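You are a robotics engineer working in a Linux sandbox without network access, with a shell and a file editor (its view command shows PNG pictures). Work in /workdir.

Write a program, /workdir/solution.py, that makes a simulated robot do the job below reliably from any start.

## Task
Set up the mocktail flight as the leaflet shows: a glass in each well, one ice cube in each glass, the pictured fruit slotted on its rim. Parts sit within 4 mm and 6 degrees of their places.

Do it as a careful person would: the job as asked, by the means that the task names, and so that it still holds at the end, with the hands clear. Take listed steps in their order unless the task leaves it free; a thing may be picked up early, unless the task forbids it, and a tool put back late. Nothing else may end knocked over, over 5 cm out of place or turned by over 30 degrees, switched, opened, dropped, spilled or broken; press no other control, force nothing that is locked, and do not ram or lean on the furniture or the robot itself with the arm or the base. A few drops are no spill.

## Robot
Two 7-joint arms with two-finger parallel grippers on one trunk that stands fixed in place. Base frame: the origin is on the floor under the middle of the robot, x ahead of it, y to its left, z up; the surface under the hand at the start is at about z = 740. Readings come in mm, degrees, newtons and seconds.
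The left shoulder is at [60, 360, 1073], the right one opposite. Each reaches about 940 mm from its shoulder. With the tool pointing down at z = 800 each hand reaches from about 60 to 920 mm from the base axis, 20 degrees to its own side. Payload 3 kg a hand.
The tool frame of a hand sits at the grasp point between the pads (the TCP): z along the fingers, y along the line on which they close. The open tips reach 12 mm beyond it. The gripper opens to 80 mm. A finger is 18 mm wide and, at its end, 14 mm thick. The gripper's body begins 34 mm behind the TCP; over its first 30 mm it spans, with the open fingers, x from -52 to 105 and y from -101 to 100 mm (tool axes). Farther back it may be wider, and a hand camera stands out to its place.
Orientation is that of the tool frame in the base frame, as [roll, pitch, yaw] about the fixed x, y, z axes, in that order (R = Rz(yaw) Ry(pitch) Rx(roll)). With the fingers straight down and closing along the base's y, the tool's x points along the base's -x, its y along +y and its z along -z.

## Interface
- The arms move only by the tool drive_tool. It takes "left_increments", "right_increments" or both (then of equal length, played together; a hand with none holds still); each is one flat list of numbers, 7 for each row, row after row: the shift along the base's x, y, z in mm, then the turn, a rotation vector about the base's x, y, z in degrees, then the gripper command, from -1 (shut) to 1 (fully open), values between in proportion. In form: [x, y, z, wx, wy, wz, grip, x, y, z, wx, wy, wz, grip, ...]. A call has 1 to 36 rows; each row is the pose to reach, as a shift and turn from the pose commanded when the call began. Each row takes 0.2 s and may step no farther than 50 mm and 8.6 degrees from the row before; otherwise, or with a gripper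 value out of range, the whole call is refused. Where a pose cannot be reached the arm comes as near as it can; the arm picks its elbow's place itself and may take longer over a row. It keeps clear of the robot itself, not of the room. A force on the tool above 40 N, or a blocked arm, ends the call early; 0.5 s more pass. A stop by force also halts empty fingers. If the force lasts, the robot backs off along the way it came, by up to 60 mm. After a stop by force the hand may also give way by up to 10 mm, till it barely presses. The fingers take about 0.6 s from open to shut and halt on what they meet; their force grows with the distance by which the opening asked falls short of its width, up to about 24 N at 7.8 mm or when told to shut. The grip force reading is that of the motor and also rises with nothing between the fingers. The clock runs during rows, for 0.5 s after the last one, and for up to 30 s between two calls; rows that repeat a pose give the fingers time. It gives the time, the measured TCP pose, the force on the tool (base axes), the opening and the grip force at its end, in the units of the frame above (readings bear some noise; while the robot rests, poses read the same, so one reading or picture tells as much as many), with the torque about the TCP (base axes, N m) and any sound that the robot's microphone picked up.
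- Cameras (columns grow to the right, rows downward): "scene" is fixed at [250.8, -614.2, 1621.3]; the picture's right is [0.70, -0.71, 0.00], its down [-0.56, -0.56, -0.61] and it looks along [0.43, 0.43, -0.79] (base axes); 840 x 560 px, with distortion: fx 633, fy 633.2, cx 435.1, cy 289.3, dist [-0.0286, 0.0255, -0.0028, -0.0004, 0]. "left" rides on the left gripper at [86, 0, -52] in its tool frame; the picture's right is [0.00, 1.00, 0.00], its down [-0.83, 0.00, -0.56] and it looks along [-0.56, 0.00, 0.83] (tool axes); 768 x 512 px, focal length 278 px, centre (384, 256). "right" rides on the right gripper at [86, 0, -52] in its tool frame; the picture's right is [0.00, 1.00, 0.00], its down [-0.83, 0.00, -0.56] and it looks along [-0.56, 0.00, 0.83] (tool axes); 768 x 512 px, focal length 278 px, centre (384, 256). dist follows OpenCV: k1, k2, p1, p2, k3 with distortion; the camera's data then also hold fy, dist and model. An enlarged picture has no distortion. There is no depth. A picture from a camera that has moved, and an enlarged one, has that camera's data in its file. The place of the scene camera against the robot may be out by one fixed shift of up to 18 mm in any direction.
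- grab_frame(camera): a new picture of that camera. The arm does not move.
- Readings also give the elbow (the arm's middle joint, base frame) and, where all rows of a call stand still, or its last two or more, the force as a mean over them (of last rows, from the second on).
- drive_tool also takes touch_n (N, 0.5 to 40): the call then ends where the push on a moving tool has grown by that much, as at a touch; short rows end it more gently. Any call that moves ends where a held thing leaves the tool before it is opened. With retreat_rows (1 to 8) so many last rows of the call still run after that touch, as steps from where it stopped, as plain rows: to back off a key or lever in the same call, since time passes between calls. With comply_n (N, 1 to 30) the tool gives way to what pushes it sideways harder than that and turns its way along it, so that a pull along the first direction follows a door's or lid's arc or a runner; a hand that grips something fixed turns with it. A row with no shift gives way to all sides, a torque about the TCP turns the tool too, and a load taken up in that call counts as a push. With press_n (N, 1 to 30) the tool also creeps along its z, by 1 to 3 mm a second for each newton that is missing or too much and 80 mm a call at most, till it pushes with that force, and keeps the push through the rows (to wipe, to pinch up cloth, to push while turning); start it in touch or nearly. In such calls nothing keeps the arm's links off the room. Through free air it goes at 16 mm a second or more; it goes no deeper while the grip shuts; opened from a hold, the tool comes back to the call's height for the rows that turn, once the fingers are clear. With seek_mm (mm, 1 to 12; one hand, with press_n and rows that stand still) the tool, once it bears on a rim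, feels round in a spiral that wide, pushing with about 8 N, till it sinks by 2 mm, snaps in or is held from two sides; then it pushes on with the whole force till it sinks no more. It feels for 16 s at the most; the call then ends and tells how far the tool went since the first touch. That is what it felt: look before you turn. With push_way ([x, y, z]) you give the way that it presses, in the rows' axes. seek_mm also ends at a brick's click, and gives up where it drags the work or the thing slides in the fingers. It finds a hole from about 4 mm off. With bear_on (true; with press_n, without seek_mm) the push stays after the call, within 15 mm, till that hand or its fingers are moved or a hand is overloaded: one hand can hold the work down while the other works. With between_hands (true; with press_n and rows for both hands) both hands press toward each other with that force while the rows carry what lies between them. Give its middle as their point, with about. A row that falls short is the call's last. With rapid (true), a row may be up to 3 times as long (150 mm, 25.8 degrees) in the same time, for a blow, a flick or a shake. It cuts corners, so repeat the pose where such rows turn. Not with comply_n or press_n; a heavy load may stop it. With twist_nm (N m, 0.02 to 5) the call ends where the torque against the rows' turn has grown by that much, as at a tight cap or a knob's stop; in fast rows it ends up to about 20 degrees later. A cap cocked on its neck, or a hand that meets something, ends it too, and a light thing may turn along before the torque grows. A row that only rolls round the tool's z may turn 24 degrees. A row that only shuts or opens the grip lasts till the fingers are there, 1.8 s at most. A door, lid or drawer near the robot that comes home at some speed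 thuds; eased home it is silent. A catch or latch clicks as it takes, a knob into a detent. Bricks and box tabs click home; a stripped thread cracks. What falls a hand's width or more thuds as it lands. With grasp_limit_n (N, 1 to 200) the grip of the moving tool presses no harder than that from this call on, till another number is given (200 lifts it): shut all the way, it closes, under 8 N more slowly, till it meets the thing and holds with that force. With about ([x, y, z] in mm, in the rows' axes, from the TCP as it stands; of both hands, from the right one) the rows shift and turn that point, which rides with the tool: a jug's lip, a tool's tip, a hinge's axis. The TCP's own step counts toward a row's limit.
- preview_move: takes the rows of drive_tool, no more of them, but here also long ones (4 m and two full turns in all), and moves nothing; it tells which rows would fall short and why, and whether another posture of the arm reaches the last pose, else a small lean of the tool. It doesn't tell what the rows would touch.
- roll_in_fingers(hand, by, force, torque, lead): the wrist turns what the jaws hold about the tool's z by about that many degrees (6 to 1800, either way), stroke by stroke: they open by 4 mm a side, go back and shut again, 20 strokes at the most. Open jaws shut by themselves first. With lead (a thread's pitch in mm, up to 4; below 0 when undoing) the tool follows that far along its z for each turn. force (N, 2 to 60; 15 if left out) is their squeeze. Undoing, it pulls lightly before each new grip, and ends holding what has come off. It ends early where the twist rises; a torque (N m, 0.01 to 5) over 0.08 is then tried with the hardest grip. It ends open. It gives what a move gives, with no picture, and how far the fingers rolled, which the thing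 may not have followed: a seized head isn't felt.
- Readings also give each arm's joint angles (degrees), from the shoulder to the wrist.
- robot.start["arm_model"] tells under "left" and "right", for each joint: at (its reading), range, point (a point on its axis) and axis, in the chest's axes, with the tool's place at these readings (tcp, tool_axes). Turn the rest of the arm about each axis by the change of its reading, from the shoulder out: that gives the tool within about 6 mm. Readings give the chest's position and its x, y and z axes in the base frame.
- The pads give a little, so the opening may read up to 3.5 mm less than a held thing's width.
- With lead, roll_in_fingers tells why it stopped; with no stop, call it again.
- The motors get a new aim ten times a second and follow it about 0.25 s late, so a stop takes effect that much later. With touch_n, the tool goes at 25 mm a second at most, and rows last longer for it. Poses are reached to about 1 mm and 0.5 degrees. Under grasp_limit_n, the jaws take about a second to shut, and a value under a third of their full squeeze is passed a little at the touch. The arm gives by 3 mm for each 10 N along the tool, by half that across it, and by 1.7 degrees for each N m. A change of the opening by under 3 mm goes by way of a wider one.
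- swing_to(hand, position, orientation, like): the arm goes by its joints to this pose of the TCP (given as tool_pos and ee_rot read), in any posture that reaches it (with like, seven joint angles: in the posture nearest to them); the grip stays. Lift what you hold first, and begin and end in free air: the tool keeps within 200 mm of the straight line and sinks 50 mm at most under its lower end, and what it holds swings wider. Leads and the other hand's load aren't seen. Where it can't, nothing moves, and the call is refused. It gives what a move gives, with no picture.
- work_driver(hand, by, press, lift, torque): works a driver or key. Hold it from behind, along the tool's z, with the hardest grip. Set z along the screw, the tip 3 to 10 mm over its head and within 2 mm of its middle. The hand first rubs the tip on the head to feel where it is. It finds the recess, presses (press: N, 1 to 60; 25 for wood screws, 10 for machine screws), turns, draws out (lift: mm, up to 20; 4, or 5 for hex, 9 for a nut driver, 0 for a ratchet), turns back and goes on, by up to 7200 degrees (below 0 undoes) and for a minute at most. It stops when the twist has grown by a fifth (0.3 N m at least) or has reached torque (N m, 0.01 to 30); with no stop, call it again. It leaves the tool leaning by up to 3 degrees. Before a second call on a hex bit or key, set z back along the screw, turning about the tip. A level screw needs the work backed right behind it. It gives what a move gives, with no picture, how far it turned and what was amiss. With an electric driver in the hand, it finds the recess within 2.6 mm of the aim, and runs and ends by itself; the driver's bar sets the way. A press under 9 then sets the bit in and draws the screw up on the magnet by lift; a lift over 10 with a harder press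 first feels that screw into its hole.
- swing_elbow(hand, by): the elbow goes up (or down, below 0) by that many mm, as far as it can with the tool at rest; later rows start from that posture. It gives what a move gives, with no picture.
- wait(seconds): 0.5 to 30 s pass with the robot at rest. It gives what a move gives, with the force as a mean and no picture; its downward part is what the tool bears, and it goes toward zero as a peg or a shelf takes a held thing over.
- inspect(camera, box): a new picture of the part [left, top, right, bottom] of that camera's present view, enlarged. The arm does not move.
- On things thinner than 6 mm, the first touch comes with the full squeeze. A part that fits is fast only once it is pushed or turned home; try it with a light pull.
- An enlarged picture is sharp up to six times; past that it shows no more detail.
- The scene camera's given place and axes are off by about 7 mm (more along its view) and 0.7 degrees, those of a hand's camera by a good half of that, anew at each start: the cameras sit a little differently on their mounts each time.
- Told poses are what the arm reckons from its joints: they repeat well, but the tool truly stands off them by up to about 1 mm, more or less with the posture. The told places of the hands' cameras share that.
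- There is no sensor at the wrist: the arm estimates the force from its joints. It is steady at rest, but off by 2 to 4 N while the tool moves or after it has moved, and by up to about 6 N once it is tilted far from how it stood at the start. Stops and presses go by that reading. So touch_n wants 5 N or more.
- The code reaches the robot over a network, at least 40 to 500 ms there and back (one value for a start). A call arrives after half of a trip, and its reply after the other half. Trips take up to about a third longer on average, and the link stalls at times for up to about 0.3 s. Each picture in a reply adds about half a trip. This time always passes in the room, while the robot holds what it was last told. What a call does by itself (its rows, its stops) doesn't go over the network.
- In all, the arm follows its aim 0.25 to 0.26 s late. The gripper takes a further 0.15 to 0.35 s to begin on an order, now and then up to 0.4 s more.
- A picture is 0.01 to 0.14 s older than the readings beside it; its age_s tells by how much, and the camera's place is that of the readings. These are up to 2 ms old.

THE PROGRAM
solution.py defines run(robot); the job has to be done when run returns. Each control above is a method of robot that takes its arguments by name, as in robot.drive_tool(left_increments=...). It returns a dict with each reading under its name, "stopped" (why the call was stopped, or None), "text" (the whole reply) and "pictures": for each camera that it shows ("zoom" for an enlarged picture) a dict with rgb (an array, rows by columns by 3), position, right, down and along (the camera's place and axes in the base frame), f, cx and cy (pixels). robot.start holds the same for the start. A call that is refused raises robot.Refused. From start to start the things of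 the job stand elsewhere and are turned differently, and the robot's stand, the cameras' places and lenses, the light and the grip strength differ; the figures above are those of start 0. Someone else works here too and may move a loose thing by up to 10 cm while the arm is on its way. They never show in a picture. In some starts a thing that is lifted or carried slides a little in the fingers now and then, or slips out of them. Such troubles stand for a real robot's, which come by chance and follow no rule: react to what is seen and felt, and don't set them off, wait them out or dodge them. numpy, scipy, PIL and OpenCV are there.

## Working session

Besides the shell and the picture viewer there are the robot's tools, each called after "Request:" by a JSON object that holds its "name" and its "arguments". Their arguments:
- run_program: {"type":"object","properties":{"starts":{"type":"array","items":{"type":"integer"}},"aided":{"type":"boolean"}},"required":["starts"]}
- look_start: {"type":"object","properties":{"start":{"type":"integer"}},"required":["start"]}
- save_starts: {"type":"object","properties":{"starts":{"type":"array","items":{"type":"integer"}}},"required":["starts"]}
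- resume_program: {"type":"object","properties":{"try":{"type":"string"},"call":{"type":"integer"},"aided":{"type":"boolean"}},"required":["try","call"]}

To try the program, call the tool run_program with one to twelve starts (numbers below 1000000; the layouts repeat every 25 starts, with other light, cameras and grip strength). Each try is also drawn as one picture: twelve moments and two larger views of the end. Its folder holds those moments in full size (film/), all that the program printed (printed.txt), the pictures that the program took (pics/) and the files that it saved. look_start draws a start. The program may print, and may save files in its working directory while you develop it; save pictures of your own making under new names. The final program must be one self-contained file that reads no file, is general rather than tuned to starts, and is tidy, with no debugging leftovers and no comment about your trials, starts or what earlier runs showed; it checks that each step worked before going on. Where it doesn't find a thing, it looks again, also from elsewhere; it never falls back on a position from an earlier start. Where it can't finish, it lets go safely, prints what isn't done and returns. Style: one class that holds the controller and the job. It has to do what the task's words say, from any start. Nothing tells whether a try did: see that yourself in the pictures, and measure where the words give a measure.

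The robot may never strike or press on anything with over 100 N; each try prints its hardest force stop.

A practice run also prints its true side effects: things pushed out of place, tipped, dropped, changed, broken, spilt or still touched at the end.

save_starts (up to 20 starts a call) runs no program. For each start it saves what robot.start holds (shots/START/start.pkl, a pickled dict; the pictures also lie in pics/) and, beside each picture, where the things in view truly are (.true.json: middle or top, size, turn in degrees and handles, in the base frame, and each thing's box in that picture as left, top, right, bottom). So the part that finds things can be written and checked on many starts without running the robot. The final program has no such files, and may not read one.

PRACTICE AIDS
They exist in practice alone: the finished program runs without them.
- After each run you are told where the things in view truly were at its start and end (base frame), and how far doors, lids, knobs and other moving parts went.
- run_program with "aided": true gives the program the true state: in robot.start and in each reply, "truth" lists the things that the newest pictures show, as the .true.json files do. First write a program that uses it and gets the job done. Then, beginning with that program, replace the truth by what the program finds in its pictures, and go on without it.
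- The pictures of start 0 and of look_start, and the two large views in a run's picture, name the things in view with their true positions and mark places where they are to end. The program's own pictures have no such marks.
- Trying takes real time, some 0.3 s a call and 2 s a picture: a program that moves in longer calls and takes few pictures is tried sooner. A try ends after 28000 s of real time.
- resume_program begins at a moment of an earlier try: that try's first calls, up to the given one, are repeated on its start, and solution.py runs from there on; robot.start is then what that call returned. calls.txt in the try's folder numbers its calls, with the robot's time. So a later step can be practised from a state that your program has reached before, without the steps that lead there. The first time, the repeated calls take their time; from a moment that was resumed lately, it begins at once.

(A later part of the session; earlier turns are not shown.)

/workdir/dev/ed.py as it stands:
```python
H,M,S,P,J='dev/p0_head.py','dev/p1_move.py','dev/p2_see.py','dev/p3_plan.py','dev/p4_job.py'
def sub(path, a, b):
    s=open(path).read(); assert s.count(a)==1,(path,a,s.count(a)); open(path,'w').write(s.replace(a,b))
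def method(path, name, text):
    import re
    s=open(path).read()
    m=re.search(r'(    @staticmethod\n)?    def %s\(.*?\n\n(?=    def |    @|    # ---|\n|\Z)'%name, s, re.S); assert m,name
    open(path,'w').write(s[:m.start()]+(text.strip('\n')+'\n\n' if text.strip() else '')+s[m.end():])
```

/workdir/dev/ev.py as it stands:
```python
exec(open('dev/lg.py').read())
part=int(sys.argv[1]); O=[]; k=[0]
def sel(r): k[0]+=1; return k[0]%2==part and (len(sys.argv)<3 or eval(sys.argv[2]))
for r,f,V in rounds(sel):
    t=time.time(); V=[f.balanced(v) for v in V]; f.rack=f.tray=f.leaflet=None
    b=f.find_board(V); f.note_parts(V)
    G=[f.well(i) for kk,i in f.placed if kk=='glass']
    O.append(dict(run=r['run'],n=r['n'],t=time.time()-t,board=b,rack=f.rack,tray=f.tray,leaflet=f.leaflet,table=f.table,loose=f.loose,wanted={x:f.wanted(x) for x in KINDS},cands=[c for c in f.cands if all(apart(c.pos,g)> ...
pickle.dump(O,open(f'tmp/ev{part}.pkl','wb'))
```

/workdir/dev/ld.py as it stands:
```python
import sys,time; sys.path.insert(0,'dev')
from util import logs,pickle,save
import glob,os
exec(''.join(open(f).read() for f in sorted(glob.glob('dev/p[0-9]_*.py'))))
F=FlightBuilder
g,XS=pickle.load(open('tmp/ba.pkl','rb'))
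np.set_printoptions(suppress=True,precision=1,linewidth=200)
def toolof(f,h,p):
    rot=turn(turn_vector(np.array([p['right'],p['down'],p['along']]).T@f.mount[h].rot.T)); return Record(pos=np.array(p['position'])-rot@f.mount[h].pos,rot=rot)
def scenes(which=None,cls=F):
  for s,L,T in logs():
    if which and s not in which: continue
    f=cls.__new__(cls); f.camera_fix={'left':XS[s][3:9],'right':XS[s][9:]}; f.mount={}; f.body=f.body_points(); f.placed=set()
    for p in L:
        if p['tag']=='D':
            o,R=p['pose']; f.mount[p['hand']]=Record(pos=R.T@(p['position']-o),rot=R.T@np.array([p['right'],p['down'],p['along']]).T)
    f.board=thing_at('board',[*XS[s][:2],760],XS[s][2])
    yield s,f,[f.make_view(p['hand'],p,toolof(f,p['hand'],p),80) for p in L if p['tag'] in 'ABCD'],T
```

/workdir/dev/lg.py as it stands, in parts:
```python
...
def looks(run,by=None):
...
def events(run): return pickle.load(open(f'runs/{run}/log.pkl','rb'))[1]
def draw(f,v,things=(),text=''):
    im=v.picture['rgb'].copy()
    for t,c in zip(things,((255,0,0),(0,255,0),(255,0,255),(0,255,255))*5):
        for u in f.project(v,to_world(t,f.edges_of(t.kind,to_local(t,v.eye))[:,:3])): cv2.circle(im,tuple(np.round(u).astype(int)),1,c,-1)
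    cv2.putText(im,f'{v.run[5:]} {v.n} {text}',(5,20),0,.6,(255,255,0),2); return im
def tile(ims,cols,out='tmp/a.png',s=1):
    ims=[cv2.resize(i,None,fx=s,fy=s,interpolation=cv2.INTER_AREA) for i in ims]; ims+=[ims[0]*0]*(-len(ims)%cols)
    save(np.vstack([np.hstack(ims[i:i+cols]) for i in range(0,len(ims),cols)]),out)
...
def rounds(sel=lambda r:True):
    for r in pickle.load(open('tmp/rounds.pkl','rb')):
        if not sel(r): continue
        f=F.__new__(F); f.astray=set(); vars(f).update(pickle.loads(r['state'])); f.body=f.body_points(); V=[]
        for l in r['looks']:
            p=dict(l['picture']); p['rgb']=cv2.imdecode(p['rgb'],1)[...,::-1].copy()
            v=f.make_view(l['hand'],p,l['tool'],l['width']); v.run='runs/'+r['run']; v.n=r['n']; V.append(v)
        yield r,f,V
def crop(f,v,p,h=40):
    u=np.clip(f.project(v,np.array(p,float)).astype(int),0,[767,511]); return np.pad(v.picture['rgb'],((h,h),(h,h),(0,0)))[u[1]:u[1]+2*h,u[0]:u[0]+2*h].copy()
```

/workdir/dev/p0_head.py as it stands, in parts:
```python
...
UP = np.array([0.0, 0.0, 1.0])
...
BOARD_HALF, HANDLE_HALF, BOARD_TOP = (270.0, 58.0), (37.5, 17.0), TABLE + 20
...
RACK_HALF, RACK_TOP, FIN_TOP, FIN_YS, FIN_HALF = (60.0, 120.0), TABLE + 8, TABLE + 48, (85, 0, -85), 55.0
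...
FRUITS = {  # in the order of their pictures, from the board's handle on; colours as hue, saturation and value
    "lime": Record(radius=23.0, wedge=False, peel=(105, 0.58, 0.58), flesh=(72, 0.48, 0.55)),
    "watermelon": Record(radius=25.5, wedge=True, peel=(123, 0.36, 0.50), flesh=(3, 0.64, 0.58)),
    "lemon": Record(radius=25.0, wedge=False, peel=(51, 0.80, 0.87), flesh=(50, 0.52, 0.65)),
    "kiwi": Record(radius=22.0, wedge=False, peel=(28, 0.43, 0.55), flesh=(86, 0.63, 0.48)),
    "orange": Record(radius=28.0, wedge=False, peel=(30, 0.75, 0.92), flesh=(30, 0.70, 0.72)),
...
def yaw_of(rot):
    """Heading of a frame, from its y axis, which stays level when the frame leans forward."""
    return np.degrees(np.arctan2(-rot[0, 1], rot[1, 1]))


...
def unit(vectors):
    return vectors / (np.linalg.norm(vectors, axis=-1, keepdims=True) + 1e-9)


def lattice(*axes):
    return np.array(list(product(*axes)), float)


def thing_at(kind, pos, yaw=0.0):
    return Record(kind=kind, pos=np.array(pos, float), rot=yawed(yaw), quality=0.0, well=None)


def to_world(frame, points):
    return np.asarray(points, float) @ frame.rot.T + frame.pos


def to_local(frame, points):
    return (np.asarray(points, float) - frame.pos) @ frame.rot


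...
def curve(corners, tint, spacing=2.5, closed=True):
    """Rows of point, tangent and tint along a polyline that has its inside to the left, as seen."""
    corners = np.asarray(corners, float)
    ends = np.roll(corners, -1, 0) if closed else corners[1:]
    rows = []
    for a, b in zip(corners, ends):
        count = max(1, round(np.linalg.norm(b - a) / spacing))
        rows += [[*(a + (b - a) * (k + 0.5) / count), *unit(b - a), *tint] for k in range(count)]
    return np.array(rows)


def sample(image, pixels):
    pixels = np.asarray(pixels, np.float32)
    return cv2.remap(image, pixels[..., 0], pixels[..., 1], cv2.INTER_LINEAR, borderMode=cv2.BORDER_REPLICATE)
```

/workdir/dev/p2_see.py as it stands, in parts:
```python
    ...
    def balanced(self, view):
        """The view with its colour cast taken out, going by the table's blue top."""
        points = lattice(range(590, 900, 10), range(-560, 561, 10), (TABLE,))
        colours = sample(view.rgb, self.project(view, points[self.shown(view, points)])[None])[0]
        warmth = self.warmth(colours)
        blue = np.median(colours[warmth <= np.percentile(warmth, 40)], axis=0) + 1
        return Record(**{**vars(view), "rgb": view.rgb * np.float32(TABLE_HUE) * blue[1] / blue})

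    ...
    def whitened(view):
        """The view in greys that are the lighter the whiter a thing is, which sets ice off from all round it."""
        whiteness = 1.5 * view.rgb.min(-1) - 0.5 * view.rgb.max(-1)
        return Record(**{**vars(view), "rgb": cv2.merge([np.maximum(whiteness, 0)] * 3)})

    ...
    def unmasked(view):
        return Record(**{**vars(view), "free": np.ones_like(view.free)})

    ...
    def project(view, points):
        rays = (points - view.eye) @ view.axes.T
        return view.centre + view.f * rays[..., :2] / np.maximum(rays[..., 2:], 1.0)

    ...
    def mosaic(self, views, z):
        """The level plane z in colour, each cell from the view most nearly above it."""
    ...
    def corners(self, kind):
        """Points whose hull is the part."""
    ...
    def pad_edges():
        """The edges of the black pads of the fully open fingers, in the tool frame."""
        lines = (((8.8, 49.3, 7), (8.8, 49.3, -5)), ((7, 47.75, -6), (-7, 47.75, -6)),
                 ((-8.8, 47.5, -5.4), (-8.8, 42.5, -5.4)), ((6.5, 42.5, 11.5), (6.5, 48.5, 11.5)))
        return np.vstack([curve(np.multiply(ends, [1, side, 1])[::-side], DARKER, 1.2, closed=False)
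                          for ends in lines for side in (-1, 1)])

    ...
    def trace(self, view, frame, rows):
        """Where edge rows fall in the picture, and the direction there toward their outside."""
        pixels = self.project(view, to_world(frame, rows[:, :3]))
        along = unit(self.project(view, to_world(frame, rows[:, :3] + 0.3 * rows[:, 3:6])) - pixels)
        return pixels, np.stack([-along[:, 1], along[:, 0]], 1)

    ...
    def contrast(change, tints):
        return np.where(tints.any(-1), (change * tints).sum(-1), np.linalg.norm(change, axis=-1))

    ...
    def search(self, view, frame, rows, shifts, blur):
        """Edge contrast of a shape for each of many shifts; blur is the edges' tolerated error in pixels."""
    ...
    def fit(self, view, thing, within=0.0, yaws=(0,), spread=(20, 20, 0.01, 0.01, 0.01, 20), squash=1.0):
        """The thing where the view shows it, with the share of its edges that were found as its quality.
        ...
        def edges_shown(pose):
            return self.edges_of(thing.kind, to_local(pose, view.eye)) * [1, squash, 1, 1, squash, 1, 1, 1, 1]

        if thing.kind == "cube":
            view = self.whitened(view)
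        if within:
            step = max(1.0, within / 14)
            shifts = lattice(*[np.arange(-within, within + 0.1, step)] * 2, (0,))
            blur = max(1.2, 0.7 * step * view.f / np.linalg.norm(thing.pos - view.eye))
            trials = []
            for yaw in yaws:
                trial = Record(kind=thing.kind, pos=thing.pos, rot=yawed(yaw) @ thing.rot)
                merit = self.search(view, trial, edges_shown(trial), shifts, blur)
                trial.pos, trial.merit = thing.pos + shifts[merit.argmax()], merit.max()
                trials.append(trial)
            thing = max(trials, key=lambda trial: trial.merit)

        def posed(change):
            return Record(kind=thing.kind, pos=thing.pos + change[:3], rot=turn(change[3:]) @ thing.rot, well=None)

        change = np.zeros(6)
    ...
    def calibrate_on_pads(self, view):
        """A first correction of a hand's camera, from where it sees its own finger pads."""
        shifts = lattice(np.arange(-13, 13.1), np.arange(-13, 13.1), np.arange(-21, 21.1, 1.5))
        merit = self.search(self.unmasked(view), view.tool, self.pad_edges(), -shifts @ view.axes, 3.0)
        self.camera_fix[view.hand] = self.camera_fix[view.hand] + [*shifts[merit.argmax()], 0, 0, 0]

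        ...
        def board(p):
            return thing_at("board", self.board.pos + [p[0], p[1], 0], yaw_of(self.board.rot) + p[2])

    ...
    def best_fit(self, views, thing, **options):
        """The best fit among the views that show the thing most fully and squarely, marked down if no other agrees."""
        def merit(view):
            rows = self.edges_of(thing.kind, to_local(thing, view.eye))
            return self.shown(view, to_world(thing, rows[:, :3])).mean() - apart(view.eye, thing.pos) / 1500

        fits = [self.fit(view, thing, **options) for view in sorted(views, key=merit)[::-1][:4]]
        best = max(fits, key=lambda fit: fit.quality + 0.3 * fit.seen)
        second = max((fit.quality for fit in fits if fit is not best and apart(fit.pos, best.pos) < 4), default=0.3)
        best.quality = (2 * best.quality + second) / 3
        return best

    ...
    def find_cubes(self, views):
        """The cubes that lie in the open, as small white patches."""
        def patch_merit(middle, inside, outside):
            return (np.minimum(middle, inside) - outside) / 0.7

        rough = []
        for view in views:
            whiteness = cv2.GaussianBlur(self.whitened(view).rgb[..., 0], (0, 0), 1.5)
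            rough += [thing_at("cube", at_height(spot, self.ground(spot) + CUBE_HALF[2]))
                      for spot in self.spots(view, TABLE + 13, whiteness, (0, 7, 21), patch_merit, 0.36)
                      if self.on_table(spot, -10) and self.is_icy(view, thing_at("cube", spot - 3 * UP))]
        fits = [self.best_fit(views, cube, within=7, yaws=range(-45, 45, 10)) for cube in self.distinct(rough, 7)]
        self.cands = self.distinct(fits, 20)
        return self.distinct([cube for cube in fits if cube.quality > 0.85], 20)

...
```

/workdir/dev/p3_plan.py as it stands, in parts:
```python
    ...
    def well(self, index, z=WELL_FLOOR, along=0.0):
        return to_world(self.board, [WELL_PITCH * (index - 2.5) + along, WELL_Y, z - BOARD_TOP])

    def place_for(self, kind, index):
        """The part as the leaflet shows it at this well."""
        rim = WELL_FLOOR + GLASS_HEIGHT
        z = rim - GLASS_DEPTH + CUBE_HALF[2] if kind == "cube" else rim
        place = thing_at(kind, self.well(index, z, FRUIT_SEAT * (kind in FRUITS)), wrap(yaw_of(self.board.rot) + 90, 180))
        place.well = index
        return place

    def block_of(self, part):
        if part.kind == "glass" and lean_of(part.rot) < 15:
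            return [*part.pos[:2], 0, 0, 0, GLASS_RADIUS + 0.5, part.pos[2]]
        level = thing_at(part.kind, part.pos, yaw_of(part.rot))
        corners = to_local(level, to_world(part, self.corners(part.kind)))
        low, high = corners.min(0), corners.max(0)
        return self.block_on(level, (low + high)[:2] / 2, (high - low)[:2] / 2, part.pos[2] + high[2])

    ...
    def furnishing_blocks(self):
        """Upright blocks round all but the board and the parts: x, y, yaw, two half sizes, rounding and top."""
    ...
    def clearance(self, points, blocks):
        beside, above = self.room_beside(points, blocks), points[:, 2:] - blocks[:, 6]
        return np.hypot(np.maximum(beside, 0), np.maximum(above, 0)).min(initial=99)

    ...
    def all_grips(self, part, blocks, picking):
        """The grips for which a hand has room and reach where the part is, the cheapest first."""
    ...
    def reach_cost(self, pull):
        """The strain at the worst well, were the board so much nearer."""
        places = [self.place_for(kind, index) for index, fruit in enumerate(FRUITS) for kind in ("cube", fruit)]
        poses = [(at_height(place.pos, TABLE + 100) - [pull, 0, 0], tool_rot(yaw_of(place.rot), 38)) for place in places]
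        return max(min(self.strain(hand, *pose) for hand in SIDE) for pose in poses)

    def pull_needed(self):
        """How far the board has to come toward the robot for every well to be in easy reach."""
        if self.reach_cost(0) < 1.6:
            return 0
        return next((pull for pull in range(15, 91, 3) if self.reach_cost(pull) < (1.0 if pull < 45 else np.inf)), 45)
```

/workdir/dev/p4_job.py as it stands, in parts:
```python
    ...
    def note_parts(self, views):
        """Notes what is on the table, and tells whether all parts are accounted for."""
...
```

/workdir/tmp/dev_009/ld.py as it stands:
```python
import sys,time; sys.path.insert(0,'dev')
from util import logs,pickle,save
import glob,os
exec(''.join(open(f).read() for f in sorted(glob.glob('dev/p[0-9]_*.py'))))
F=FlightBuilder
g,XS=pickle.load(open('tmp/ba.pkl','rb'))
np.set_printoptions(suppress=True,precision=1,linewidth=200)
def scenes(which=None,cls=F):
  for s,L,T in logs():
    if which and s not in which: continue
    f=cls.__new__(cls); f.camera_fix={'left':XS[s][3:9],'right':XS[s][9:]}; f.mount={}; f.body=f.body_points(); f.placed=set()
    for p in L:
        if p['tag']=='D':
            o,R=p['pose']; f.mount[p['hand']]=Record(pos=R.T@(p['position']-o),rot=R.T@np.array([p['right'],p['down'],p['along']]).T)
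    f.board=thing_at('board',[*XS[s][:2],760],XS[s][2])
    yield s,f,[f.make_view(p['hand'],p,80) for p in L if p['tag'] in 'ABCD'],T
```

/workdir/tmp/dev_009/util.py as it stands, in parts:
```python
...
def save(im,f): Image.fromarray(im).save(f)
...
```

```bash
cd /workdir; ps aux | grep ev.py | head -3; for s in 57 58 59; do echo == $s; awk '/PICK_UP kiwi/{p=1} p' runs/016_start$s/dbg.txt | grep -A1 "kiwi" | grep -v "check_board\|^--\|inspect_place\|SURVEY\|look_at_load" | cut -c1-105 | head -42; done
```

```text
agent     4929  0.0  0.0   4320  2632 ?        S    19:49   0:00 grep ev.py
== 57
525 t1088 PICK_UP kiwi [ 586. -133.  788.] right h-14 t29 rise5 c0.0
  527 spot kiwi q0.97 s1.00 [ 586.6 -132.7  787.5] y-14.0 l0.0 moved[ 0.4  0.2 -0.5]
  w36.0 q[  64.   39.  -39.  132.  -24.   -4. -107.]
  542 SITS kiwi 3 d[ 0.9 -2.1 -2.4] a-4.0 q0.80
542 t1123 STRAIGHTEN_FRUIT kiwi [ 855. -102.  826.] right h-4 t42 rise16 c0.5
  544 spot kiwi q0.88 s1.00 [855.  -98.1 826. ] y-4.3 l0.0 moved[ 0.2  3.5 -0.1]
  w33.9 q[  33.   61.  -21.   76.  -18.    8. -130.]
** kiwi for well 4: the fingers missed the kiwi
  575 SITS kiwi 3 d[ 1.  -2.3 -2.2] a-3.1 q0.81
575 t1209 PICK_UP pineapple [ 657. -150.  788.] right h-14 t29 rise16 c0.0
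  611 SITS kiwi 3 d[1.4 2.9 1.5] a-3.4 q0.80
611 t1275 STRAIGHTEN_FRUIT kiwi [855. -94. 830.] right h-5 t42 rise16 c0.4
  614 spot kiwi q0.77 s1.00 [856.  -95.9 830.7] y-6.4 l0.0 moved[ 0.7 -2.1  1.1]
  w31.1 q[  35.   61.  -24.   75.  -16.   11. -129.]
** last look at well 4: the fingers missed the kiwi
  645 SITS kiwi 3 d[1.2 2.9 1.4] a-4.7 q0.83
645 t1366 STRAIGHTEN_FRUIT kiwi [855. -95. 830.] right h-4 t42 rise16 c0.4
  647 spot kiwi q0.78 s1.00 [856.1 -95.5 831.2] y-5.7 l0.0 moved[ 1.2 -0.8  1.1]
  w30.8 q[  34.   61.  -22.   75.  -18.   10. -129.]
** last look at well 4: the fingers missed the kiwi
  678 SITS kiwi 3 d[ 2.  -2.1 -2.3] a-7.5 q0.81
678 t1452 STRAIGHTEN_FRUIT kiwi [856. -99. 826.] right h-1 t42 rise16 c0.6
  680 spot kiwi q0.86 s1.00 [855.7 -96.6 824.7] y-1.1 l0.0 moved[-0.2  2.8 -1.4]
  !683 right [855.5, -97.0, 841.4] w35.0 stopped in row 6 (right hand): the held thing left the tool; the
  688 SITS kiwi 3 d[ 0.2 -2.2 -1.6] a-1.5 q0.89
== 58
485 t954 PICK_UP kiwi [ 583. -267.  788.] left h-3 t29 rise5 c0.1
  487 spot kiwi q0.99 s1.00 [ 582.8 -267.8  787.3] y-3.5 l0.0 moved[-0.3 -0.4 -0.7]
  w38.1 q[  67.   67.  -22.   65.   -6.   33. -118.]
** kiwi for well 4: the kiwi slipped out of the fingers
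519 t1041 PICK_UP kiwi [ 582. -269.  788.] left h-4 t29 rise5 c0.1
  521 spot kiwi q0.94 s1.00 [ 581.7 -268.   785.5] y-3.4 l0.0 moved[-0.8  0.7 -2.5]
  w36.4 q[  74.   70.  -33.   66.   10.   33. -126.]
  536 SITS kiwi 3 d[ 0.  -3.9  1.2] a-1.8 q0.92
536 t1076 STRAIGHTEN_FRUIT kiwi [802.  72. 829.] left h13 t42 rise16 c0.6
  538 spot kiwi q1.00 s1.00 [800.6  76.  825. ] y13.3 l0.0 moved[-0.9  3.7 -4.2]
  w37.2 q[  57.   64.  -43.   88.   16.   10. -138.]
  546 SITS kiwi 3 d[-0.1  0.3 -3.7] a-0.7 q0.98
546 t1094 PICK_UP pineapple [ 655. -271.  788.] left h-3 t42 rise16 c2.6
  572 SITS kiwi 3 d[ 0.7 -3.7 -0.4] a-0.9 q0.97
572 t1141 STRAIGHTEN_FRUIT kiwi [802.  74. 827.] right h12 t42 rise16 c0.4
  574 spot kiwi q0.97 s1.00 [800.7  78.1 824.7] y11.7 l0.0 moved[-1.   3.9 -2.6]
  w37.0 q[  49.   68.  -27.   68.   11.   10. -155.]
  582 SITS kiwi 3 d[ 0.7 -3.6  0.2] a-1.4 q0.95
582 t1160 STRAIGHTEN_FRUIT kiwi [802.  74. 828.] right h13 t42 rise16 c0.4
  584 spot kiwi q0.98 s1.00 [800.7  77.9 824.7] y11.8 l0.0 moved[-0.9  3.8 -3.3]
  w37.2 q[  50.   68.  -27.   68.   13.   10. -157.]
  592 SITS kiwi 3 d[ 0.8 -3.8 -1.4] a-0.9 q0.92
592 t1178 STRAIGHTEN_FRUIT kiwi [802.  74. 826.] right h12 t42 rise16 c0.4
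  594 spot kiwi q0.98 s1.00 [800.8  77.8 824.9] y11.7 l0.0 moved[-1.2  4.  -1.5]
  w36.7 q[  49.   68.  -26.   67.   12.   11. -156.]
  602 SITS kiwi 3 d[ 0.7 -3.6 -0.4] a-0.2 q0.94
== 59
615 t1162 PICK_UP kiwi [ 606. -201.  788.] right h-2 t34 rise5 c0.3
  617 spot kiwi q1.00 s1.00 [ 605.5 -201.9  788. ] y-2.3 l0.0 moved[ 0.  -0.6  0. ]
  w43.2 q[  45.   38.  -23.  137.   10.  -22. -158.]
** kiwi for well 4: the kiwi slipped out of the fingers
  678 SITS kiwi 3 d[ 0.4 -0.3 -1.7] a3.2 q0.95
  680 SITS kiwi 3 d[ 0.4 -0.2 -2.1] a3.2 q1.00
680 t1315 PICK_UP pineapple [ 677. -204.  788.] right h-2 t29 rise16 c0.0
  706 SITS kiwi 3 d[ 0.2  0.  -3.1] a3.2 q0.98
```

```bash
cd /workdir; cat /tmp/bash_jobs.1000/99a53cc6c1d6/stdout; grep -h -A2 "PICK_UP kiwi" runs/01[0-6]*/dbg.txt | grep "^  w" | awk '{printf "%s ",$1}'; echo; for k in lime lemon orange watermelon pineapple; do echo -n "$k: "; grep -h -A2 "PICK_UP $k" runs/016*/dbg.txt | grep "^  w" | awk '{printf "%s ",$1}'; grep -h -A2 "FRUIT $k" runs/01[26]*/dbg.txt | grep "^  w" | awk '{printf "S%s ",$1}'; echo; done; cat > tmp/q.py <<'E'
exec(open('dev/lg.py').read())
ims=[]
for run,ns in (('016_start57',[527,533,542,544,645,688]),('016_start58',[521,527,536,538,572,574])):
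    for f,v in looks(run,ns):
        p=v.at+(25*UP if v.by=='look_at_load' else 0); im=crop(f,v,p,170); cv2.putText(im,f'{run[9:]} {v.n} {v.by}',(5,20),0,.6,(255,255,0),2); ims.append(im)
tile(ims,4)
E
python3 tmp/q.py
```

```text
w38.0 w36.8 w37.4 w38.2 w37.8 w37.1 w38.8 w38.2 w39.3 w39.3 w37.6 w37.1 w39.0 w38.7 w37.0 w38.0 w38.1 w37.6 w36.0 w38.1 w36.4 w43.2 w39.0 
lime: w44.3 w44.5 w44.7 w44.6 w44.4 w44.4 w44.8 w44.4 w44.4 Sw43.7 Sw43.2 Sw43.2 Sw43.2 Sw43.4 
lemon: w48.0 w48.0 w48.2 w48.1 w48.4 w48.0 w48.6 w48.6 w48.3 w48.7 w48.7 w48.7 w48.6 w48.3 Sw46.7 Sw47.6 Sw47.6 
orange: w54.2 w54.2 w53.9 w53.9 w54.1 w54.2 w54.6 w54.3 w54.5 w54.3 Sw53.8 Sw53.5 Sw52.9 
watermelon: w48.3 w48.8 w48.4 w48.7 w48.3 w48.3 w49.0 w49.0 w48.9 
pineapple: w47.8 w49.0 w48.7 w48.7 w48.3 w48.6 w48.7 w48.4 w48.9 Sw48.8 Sw49.0 
```

View /workdir/tmp/a.png

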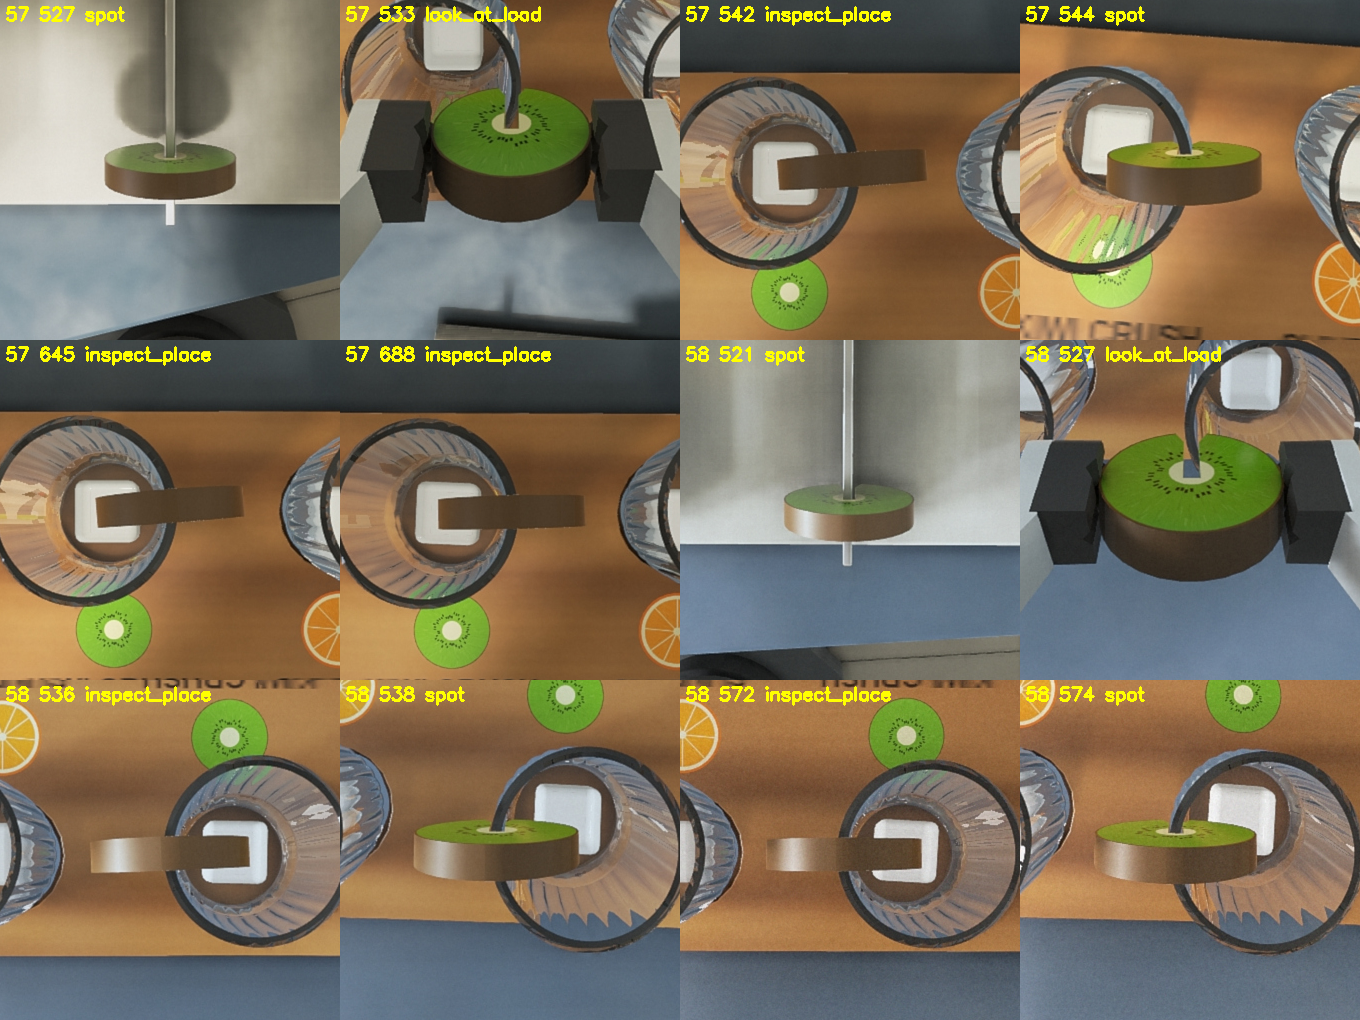

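```bash
cd /workdir; cat /tmp/bash_jobs.1000/99a53cc6c1d6/stdout /tmp/bash_jobs.1000/99a53cc6c1d6/stderr; cat > tmp/q.py <<'E'
exec(open('dev/lg.py').read())
for run,a,b in (('016_start57',529,549),('016_start58',489,542),('016_start59',619,629)):
    print(run,' '.join(f"{e[0]}:{e[3][e[1]+'_grip_width']}/{e[3][e[1]+'_grip_force']}" for e in events(run) if a<=e[0]<=b))
import re
for d in sorted(glob.glob('runs/01[26]*')):
    T=open(d+'/dbg.txt').read(); m=re.search(r'(\d+) SITS kiwi',T)
    if not m: continue
    w=re.findall(r'PICK_UP kiwi.*\n.*\n(?:  !.*\n)?  w(\S+)',T)
    for f,v in looks(d[5:],[int(m[1])]):
        p=f.place_for('kiwi',3); R=[(s,f.fit(v,p,within=5,yaws=range(-12,13,4),spread=(20,20,.01,.01,.01,20),squash=s/44)) for s in (44,42,40,38)]
        print(d[5:],w,' '.join(f'{s}:{r.quality:.2f}/{to_local(p,r.pos)[1]:.1f}' for s,r in R))
E
OMP_NUM_THREADS=1 python3 tmp/q.py
```

```text
016_start57 529:56.0/0.0 530:36.0/5.9 531:33.2/9.9 532:33.6/4.5 534:33.6/4.1 535:33.2/3.8 536:33.2/3.4 537:33.2/3.3 538:33.2/3.7 539:52.5/0.1 540:52.5/0.0 541:80.1/0.0 543:70.0/0.0 545:54.9/0.1 546:57.0/0.0 547:33.9/2.0 549:42.0/0.1
016_start58 489:56.6/0.1 490:38.1/5.9 491:27.2/0.0 493:64.4/0.0 494:16.2/0.1 495:16.2/0.1 496:16.2/0.0 497:6.4/0.1 499:6.4/0.1 501:6.4/0.1 503:6.4/0.0 505:6.4/0.0 507:6.4/0.1 508:6.7/0.0 510:6.7/0.0 512:6.7/0.0 514:6.7/0.1 516:6.7/0.0 518:79.8/0.1 520:70.8/0.1 522:54.9/0.3 523:54.9/0.3 524:36.4/4.0 525:36.4/4.0 526:36.4/4.0 528:36.4/4.3 529:36.4/4.3 530:36.1/3.7 531:36.1/3.2 532:36.1/3.9 533:53.2/0.0 534:53.2/0.0 535:80.1/0.1 537:70.0/0.1 539:54.9/0.1 540:57.4/0.0 541:37.2/2.5 542:37.0/2.1
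016_start59 619:56.3/0.1 620:43.2/2.2 621:43.2/2.5 622:43.2/1.9 624:43.2/1.8 625:43.2/2.6 626:43.2/1.8 627:42.9/1.2 628:39.4/4.9
012_start27 ['38.2'] 44:1.00/-1.1 42:0.94/-0.9 40:0.95/0.7 38:0.97/1.6
012_start28 ['37.8'] 44:0.97/-0.3 42:0.92/-0.3 40:0.92/0.7 38:0.94/2.4
012_start29 ['37.1'] 44:1.00/0.9 42:0.97/0.4 40:0.95/-0.4 38:0.92/-1.5
012_start30 ['38.8'] 44:0.97/-0.5 42:1.00/0.1 40:0.98/1.3 38:1.00/2.3
012_start31 ['38.2'] 44:1.00/1.5 42:0.88/1.6 40:0.98/0.2 38:0.98/-1.4
012_start33 ['39.3'] 44:0.92/-4.6 42:0.95/1.1 40:1.00/-1.0 38:1.00/-2.0
012_start34 ['39.3'] 44:0.97/-1.8 42:0.97/-1.0 40:0.94/-1.2 38:0.97/1.0
012_start35 ['37.6'] 44:0.98/-1.0 42:0.95/-1.6 40:1.00/-2.7 38:1.00/-3.0
012_start36 ['37.1'] 44:0.92/0.2 42:0.97/0.5 40:0.98/1.7 38:0.94/-1.6
012_start37 ['39.0'] 44:0.98/-0.0 42:1.00/-0.4 40:0.97/-1.6 38:0.95/-2.8
012_start39 ['38.7'] 44:0.97/-0.3 42:0.94/-0.4 40:0.98/0.9 38:0.98/2.3
016_start50 ['39.7'] 44:1.00/-0.1 42:0.94/0.6 40:0.94/1.6 38:0.98/-2.8
016_start51 ['37.0'] 44:1.00/-1.3 42:0.98/-2.1 40:1.00/0.6 38:0.94/1.5
016_start52 ['38.0'] 44:0.98/0.4 42:0.94/-0.2 40:0.97/1.1 38:0.95/2.6
016_start53 ['38.1'] 44:1.00/-1.4 42:0.94/-1.7 40:0.94/-0.8 38:0.97/1.1
016_start55 ['37.6'] 44:0.94/-0.4 42:0.94/0.2 40:0.97/1.4 38:0.97/2.5
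016_start57 ['36.0'] 44:0.81/-2.5 42:0.84/-1.5 40:0.98/-0.4 38:0.95/-0.8
016_start58 ['38.1', '36.4'] 44:0.89/0.6 42:0.94/0.6 40:0.97/-1.3 38:0.94/-1.3
016_start59 ['43.2'] 44:0.98/0.1 42:0.94/-0.2 40:0.97/1.7 38:0.95/2.7
016_start62 ['39.0'] 44:1.00/0.0 42:1.00/-0.1 40:0.98/0.9 38:0.98/2.5
```

```bash
cd /workdir; cat /tmp/bash_jobs.1000/99a53cc6c1d6/stdout; kill -- -$(cat /tmp/bash_jobs.1000/99a53cc6c1d6/pid); grep -h "inspect_place \(lime\|lemon\|kiwi\|orange\|water\|pine\)" runs/012*/dbg.txt | awk '{print $3,$NF}' | sort | uniq -c | awk '{printf "%s %s:%s  ",$2,$3,$1}'; echo; cat > tmp/e.py <<'E'
exec(open('dev/ed.py').read())
sub(S,'''        whiteness = 1.5 * view.rgb.min(-1) - 0.5 * view.rgb.max(-1)
''','''        red, green, blue = cv2.split(view.rgb)
        whiteness = 1.5 * cv2.min(cv2.min(red, green), blue) - 0.5 * cv2.max(cv2.max(red, green), blue)
''')
method(S,'search','''
    @staticmethod
    def blurred(view, blur):
        """The view prepared for a search that tolerates errors of so many pixels."""
        return Record(**{**vars(view), "rgb": cv2.GaussianBlur(view.rgb, (0, 0), 0.6 * blur), "blur": blur})

    def search(self, view, frame, rows, shifts):
        """Edge contrast of a shape in a blurred view, for each of many shifts."""
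        outward = self.trace(view, frame, rows)[1] * 1.2 * view.blur
        pixels = self.project(view, to_world(frame, rows[:, :3]) + shifts[:, None])
        change = sample(view.rgb, pixels - outward) - sample(view.rgb, pixels + outward)
        seen = sample(view.free, pixels) > 0
        return (np.tanh(self.contrast(change, rows[:, 6:]) / 45) * seen).sum(1) / np.maximum(seen.sum(1), len(rows) / 3)
''')
sub(S,'''            blur = max(1.2, 0.7 * step * view.f / np.linalg.norm(thing.pos - view.eye))
''','''            soft = self.blurred(view, max(1.2, 0.7 * step * view.f / np.linalg.norm(thing.pos - view.eye)))
''')
sub(S,'self.search(view, trial, edges_shown(trial), shifts, blur)','self.search(soft, trial, edges_shown(trial), shifts)')
sub(S,'self.search(self.unmasked(view), view.tool, self.pad_edges(), -shifts @ view.axes, 3.0)','self.search(self.blurred(self.unmasked(view), 3.0), view.tool, self.pad_edges(), -shifts @ view.axes)')
s=open(H).read(); a=s.index('    ends = np.roll(corners'); b=s.index('def sample(')
s=s[:a]+'''    sides = np.diff(np.vstack([corners, corners[:1]]) if closed else corners, axis=0)
    counts = np.maximum(1, np.round(np.linalg.norm(sides, axis=1) / spacing)).astype(int)
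    side = np.repeat(np.arange(len(sides)), counts)
    share = (np.arange(len(side)) - (np.cumsum(counts) - counts)[side] + 0.5) / counts[side]
    return np.hstack([corners[side] + share[:, None] * sides[side], unit(sides)[side], np.tile(tint, (len(side), 1))])


'''+s[b:]
s=s.replace('borderMode=cv2.BORDER_REPLICATE)\n\n\n\n','borderMode=cv2.BORDER_REPLICATE)\n\n\n')
open(H,'w').write(s)
E
python3 tmp/e.py; cat > tmp/q.py <<'E'
exec(open('dev/lg.py').read())
import cProfile,pstats
for r,f,V in rounds(lambda r:(r['run'],r['n'])==('016_start54',27)):
    V=[f.balanced(v) for v in V]
    cProfile.run('print(f.note_parts(V))','tmp/prof'); print([(c.pos[:2].round().tolist(),round(float(c.quality),2)) for c in f.cands][:10])
pstats.Stats('tmp/prof').sort_stats('cumtime').print_stats(16)
E
OMP_NUM_THREADS=1 python3 tmp/q.py | grep -v "^$" | cut -c1-250 | sed 's/\/nix[^ ]*\///'
```

```text
kiwi tilt0:13  lemon tilt0:11  lime tilt0:14  orange tilt0:12  pineapple -0.5]:1  pineapple -0.7]:1  pineapple -0.9]:2  pineapple -1.2]:3  pineapple -1.]:1  pineapple 1.6]:1  pineapple 2.4]:1  pineapple 2.6]:1  watermelon tilt0:11  
True
[([610.0, -401.0], 1.0), ([618.0, -523.0], 1.0), ([853.0, -544.0], 1.0), ([630.0, -449.0], 1.0), ([595.0, -359.0], 1.0), ([558.0, -191.0], 1.0), ([712.0, -68.0], 0.74), ([708.0, -277.0], 0.7), ([678.0, -283.0], 0.67), ([730.0, -457.0], 0.66)]
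Wed Dec 23 20:01:36 2026    tmp/prof
         5688946 function calls (5677148 primitive calls) in 25.414 seconds
   Ordered by: cumulative time
   List reduced from 327 to 16 due to restriction <16>
   ncalls  tottime  percall  cumtime  percall filename:lineno(function)
        1    0.000    0.000   25.414   25.414 {built-in method builtins.exec}
        1    0.000    0.000   25.414   25.414 <string>:1(<module>)
        1    0.001    0.001   25.414   25.414 <string>:1073(note_parts)
      200    0.014    0.000   21.765    0.109 <string>:609(best_fit)
        1    0.010    0.010   21.582   21.582 <string>:720(find_cubes)
      800    0.126    0.000   21.109    0.026 <string>:523(fit)
     6512    1.813    0.000   12.049    0.002 <string>:515(search)
     9712    0.896    0.000    4.750    0.000 <string>:465(contrast)
   166097    4.184    0.000    4.184    0.000 {method 'reduce' of 'numpy.ufunc' objects}
    45321    3.693    0.000    3.693    0.000 <string>:336(project)
    10912    0.040    0.000    3.544    0.000 <string>:413(edges_of)
     8912    0.049    0.000    3.079    0.000 <string>:528(edges_shown)
     2400    0.312    0.000    2.834    0.001 <string>:490(align)
    35179    0.050    0.000    2.527    0.000 <string>:139(sample)
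    75548    0.396    0.000    2.444    0.000 _linalg.py:2623(norm)
        1    0.012    0.012    2.433    2.433 <string>:630(find_furnishings)
```

```bash
cd /workdir; cat > tmp/e.py <<'E'
exec(open('dev/ed.py').read())
sub(S,'''            whiteness = cv2.GaussianBlur(self.whitened(view).rgb[..., 0], (0, 0), 1.5)
''','''            whiteness = cv2.GaussianBlur(view.rgb.min(-1), (0, 0), 1.5)
''')
sub(S,'patch_merit, 0.36)','patch_merit, 0.33)')
sub(S,'''        fits = [self.fit(view, thing, **options) for view in sorted(views, key=merit)[::-1][:4]]
        best = max(fits, key=lambda fit: fit.quality + 0.3 * fit.seen)
''','''        fits = []
        for view in sorted(views, key=merit)[::-1][:4]:
            fits.append(self.fit(view, thing, **options))
            best = max(fits, key=lambda fit: fit.quality + 0.3 * fit.seen)
            if len(fits) > 1 and best.quality < 0.5:
                break
''')
E
python3 tmp/e.py; export OMP_NUM_THREADS=1; python3 tmp/q.py | head -3;  (python3 dev/ev.py 0 & python3 dev/ev.py 1; wait; python3 dev/evs.py > tmp/evs.txt) >/dev/null 2>tmp/err.txt &
sleep 1; cat dev/tplan.py; sed -n '/^250 /,/SURVEY/p' runs/016_start54/dbg.txt | cut -c1-150 | head -12;  sed -n '/^294 /,/SURVEY/p' runs/016_start58/dbg.txt | cut -c1-150 | head; grep -B4 "the board is not" runs/016_start60/dbg.txt | cut -c1-130
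```

```text
True
[([610.0, -401.0], 1.0), ([618.0, -523.0], 1.0), ([853.0, -544.0], 1.0), ([630.0, -449.0], 1.0), ([595.0, -359.0], 1.0), ([558.0, -191.0], 1.0), ([712.0, -68.0], 0.7), ([708.0, -290.0], 0.7), ([983.0, 209.0], 0.67), ([730.0, -457.0], 0.66)]
Wed Dec 23 20:03:17 2026    tmp/prof
exec(open('dev/ld.py').read())
for s in map(int,sys.argv[1:]):
    f=F.__new__(F); vars(f).update(pickle.load(open(f'tmp/scene{s}.pkl','rb'))); f.body=f.body_points(); t0=time.process_time()
    if s==2: f.loose.append(thing_at('cube',[528,-302,750],20))
    if s==8: f.loose.append(thing_at('cube',[523,-308,750],20))
    pull=f.pull_needed(); f.board.pos[0]-=pull; out=[]
    right=sorted(range(6),key=lambda i:f.well(i)[1])
    steps=[('glass',i) for i in right]+[('cube',i) for i in right[::-1]]+[(k,list(FRUITS).index(k)) for k in ('watermelon','lime','lemon','kiwi','orange','pineapple')]
    for kind,i in steps:
        try: p=f.plan([x for x in f.loose if x.kind==kind],f.place_for(kind,i))
        except Exception as e: out.append(f'{kind[:3]}:FAIL{[x.pos for x in f.loose if x.kind==kind]}'); continue
        out.append(kind[:2]+':'+'+'.join('%s%d'%(l.pick.hand[0].upper(),l.pick.tilt) for l,_ in p.way)+'=%.0f'%p.cost)
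        f.loose=[x for x in f.loose if x is not p.part]; f.placed.add((kind,i))
    print(s,'pull',pull,' '.join(out),'t%.0f'%(time.process_time()-t0))
250 t489 PICK_UP cube [ 629. -450.  750.] right h-17 t29 rise10 c0.1
  252 spot cube q1.00 s1.00 [ 630.1 -449.9  754.2] y-105.3 l0.0 moved[ 1.3 -0.3  4.2]
  252 spot cube q0.82 s1.00 [ 633.2 -450.6  763.8] y-105.2 l90.0 moved[ 4.4 -0.9 13.8]
  254 spot cube q0.95 s1.00 [ 630.3 -449.9  754.6] y-105.4 l0.0 moved[0.2 0.1 0.4]
  254 spot cube q0.87 s1.00 [ 632.6 -451.   761.5] y164.9 l90.0 moved[ 2.5 -1.   7.4]
  w24.6 q[   3.   39.  -13.  133.   -9.  -20. -160.]
** cube for well 3: the cube slipped out of the fingers
285 SURVEY board[869. -77.] y85 q0.83 glass0 cube3 fruit4 placed9 rack1 tray1 leaf1
294 t568 PICK_UP cube [ 796. -414.  750.] right h-53 t29 rise10 c0.2
  296 spot cube q1.00 s1.00 [ 796.3 -414.3  751.4] y37.5 l0.0 moved[ 0.3 -0.7  1.4]
  296 spot cube q0.84 s1.00 [ 798.7 -417.   761.8] y37.8 l90.0 moved[ 2.7 -3.5 11.8]
  298 spot cube q1.00 s1.00 [ 795.8 -414.5  750.8] y-52.5 l0.0 moved[-0.5 -0.3 -0.6]
  298 spot cube q1.00 s1.00 [ 796.6 -415.4  753.3] y-53.7 l90.0 moved[ 0.2 -1.1  1.8]
  w0.0 q[  28.   62.  -34.   91.    9.   20. -122.]
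** cube for well 3: the fingers missed the cube
326 SURVEY board[833.  14.] y101 q0.83 glass0 cube3 fruit6 placed9 rack1 tray1 leaf1
  w21.6 q[  78.   60.  -38.   96.   13.   21. -117.]
  315 look_at_load cube q1.00 s0.42 [865.8 334.3 849.7] y2.7 l0.4 moved[ 0.6  0.1 -0.1]
  315 look_at_load cube q1.00 s0.42 [865.8 334.3 849.6] y2.8 l0.3 moved[ 0.6  0.1 -0.1]
  315 check_board board q0.43 s0.14 [855.4 106.6 760.3] y-87.6 l0.0 moved[-0.3 -6.7 -0.2]
** cube for well 1: the board is not where it was
```

```bash
cd /workdir; cat > tmp/q.py <<'E'
exec(open('dev/lg.py').read())
for r,f,V in rounds(lambda r:(r['run'],r['first'])==('016_start63',True)):
    cells,im=f.mosaic(V,RACK_TOP); A=np.uint8(im[::-1,::-1])
    print('pull',f.pull_needed(),[round(f.reach_cost(p),1) for p in (0,10,20,30,40)],f.board.pos,f.rack.pos,f.leaflet.pos,yaw_of(f.leaflet.rot),f.leaflet.half_width,f.tray.pos)
    pull=f.pull_needed()
    outline = to_world(f.board, lattice(np.linspace(-1, 1, 55), (-1, 1), (-1,)) * [*BOARD_HALF, 19])
    fixed = np.array(f.furnishing_blocks() + [f.block_of(part) for part in f.loose if part.kind in FRUITS])
    print([(k,b) for k,b in enumerate(fixed) if f.clearance(np.vstack([outline,outline-[pull,0,0]]),fixed[k:k+1])<3])
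    for b in (0.5,1.5,2.5,3.5,4.5):
        web = thing_at("web", f.well(b, BOARD_TOP), yaw_of(f.board.rot) + 90)
        print(web.pos,[(g.hand,g.tilt,round(g.cost,1)) for g in f.all_grips(web,fixed,True)])
for f,v in looks('016_start60',[315]):
    B=draw(f,v,[f.board,f.fit(v,f.board,within=7,spread=(9,9,3,.01,.01,2))])
save(np.hstack([A,cv2.resize(B,(510,340))]),'tmp/a.png')
E
OMP_NUM_THREADS=1 python3 tmp/q.py | sed 's/np.float64//g'
```

```text
Traceback (most recent call last):
  File "/workdir/tmp/q.py", line 4, in <module>
    print('pull',f.pull_needed(),[round(f.reach_cost(p),1) for p in (0,10,20,30,40)],f.board.pos,f.rack.pos,f.leaflet.pos,yaw_of(f.leaflet.rot),f.leaflet.half_width,f.tray.pos)
                                                                                                 ^^^^^^^^^^
AttributeError: 'NoneType' object has no attribute 'pos'
```

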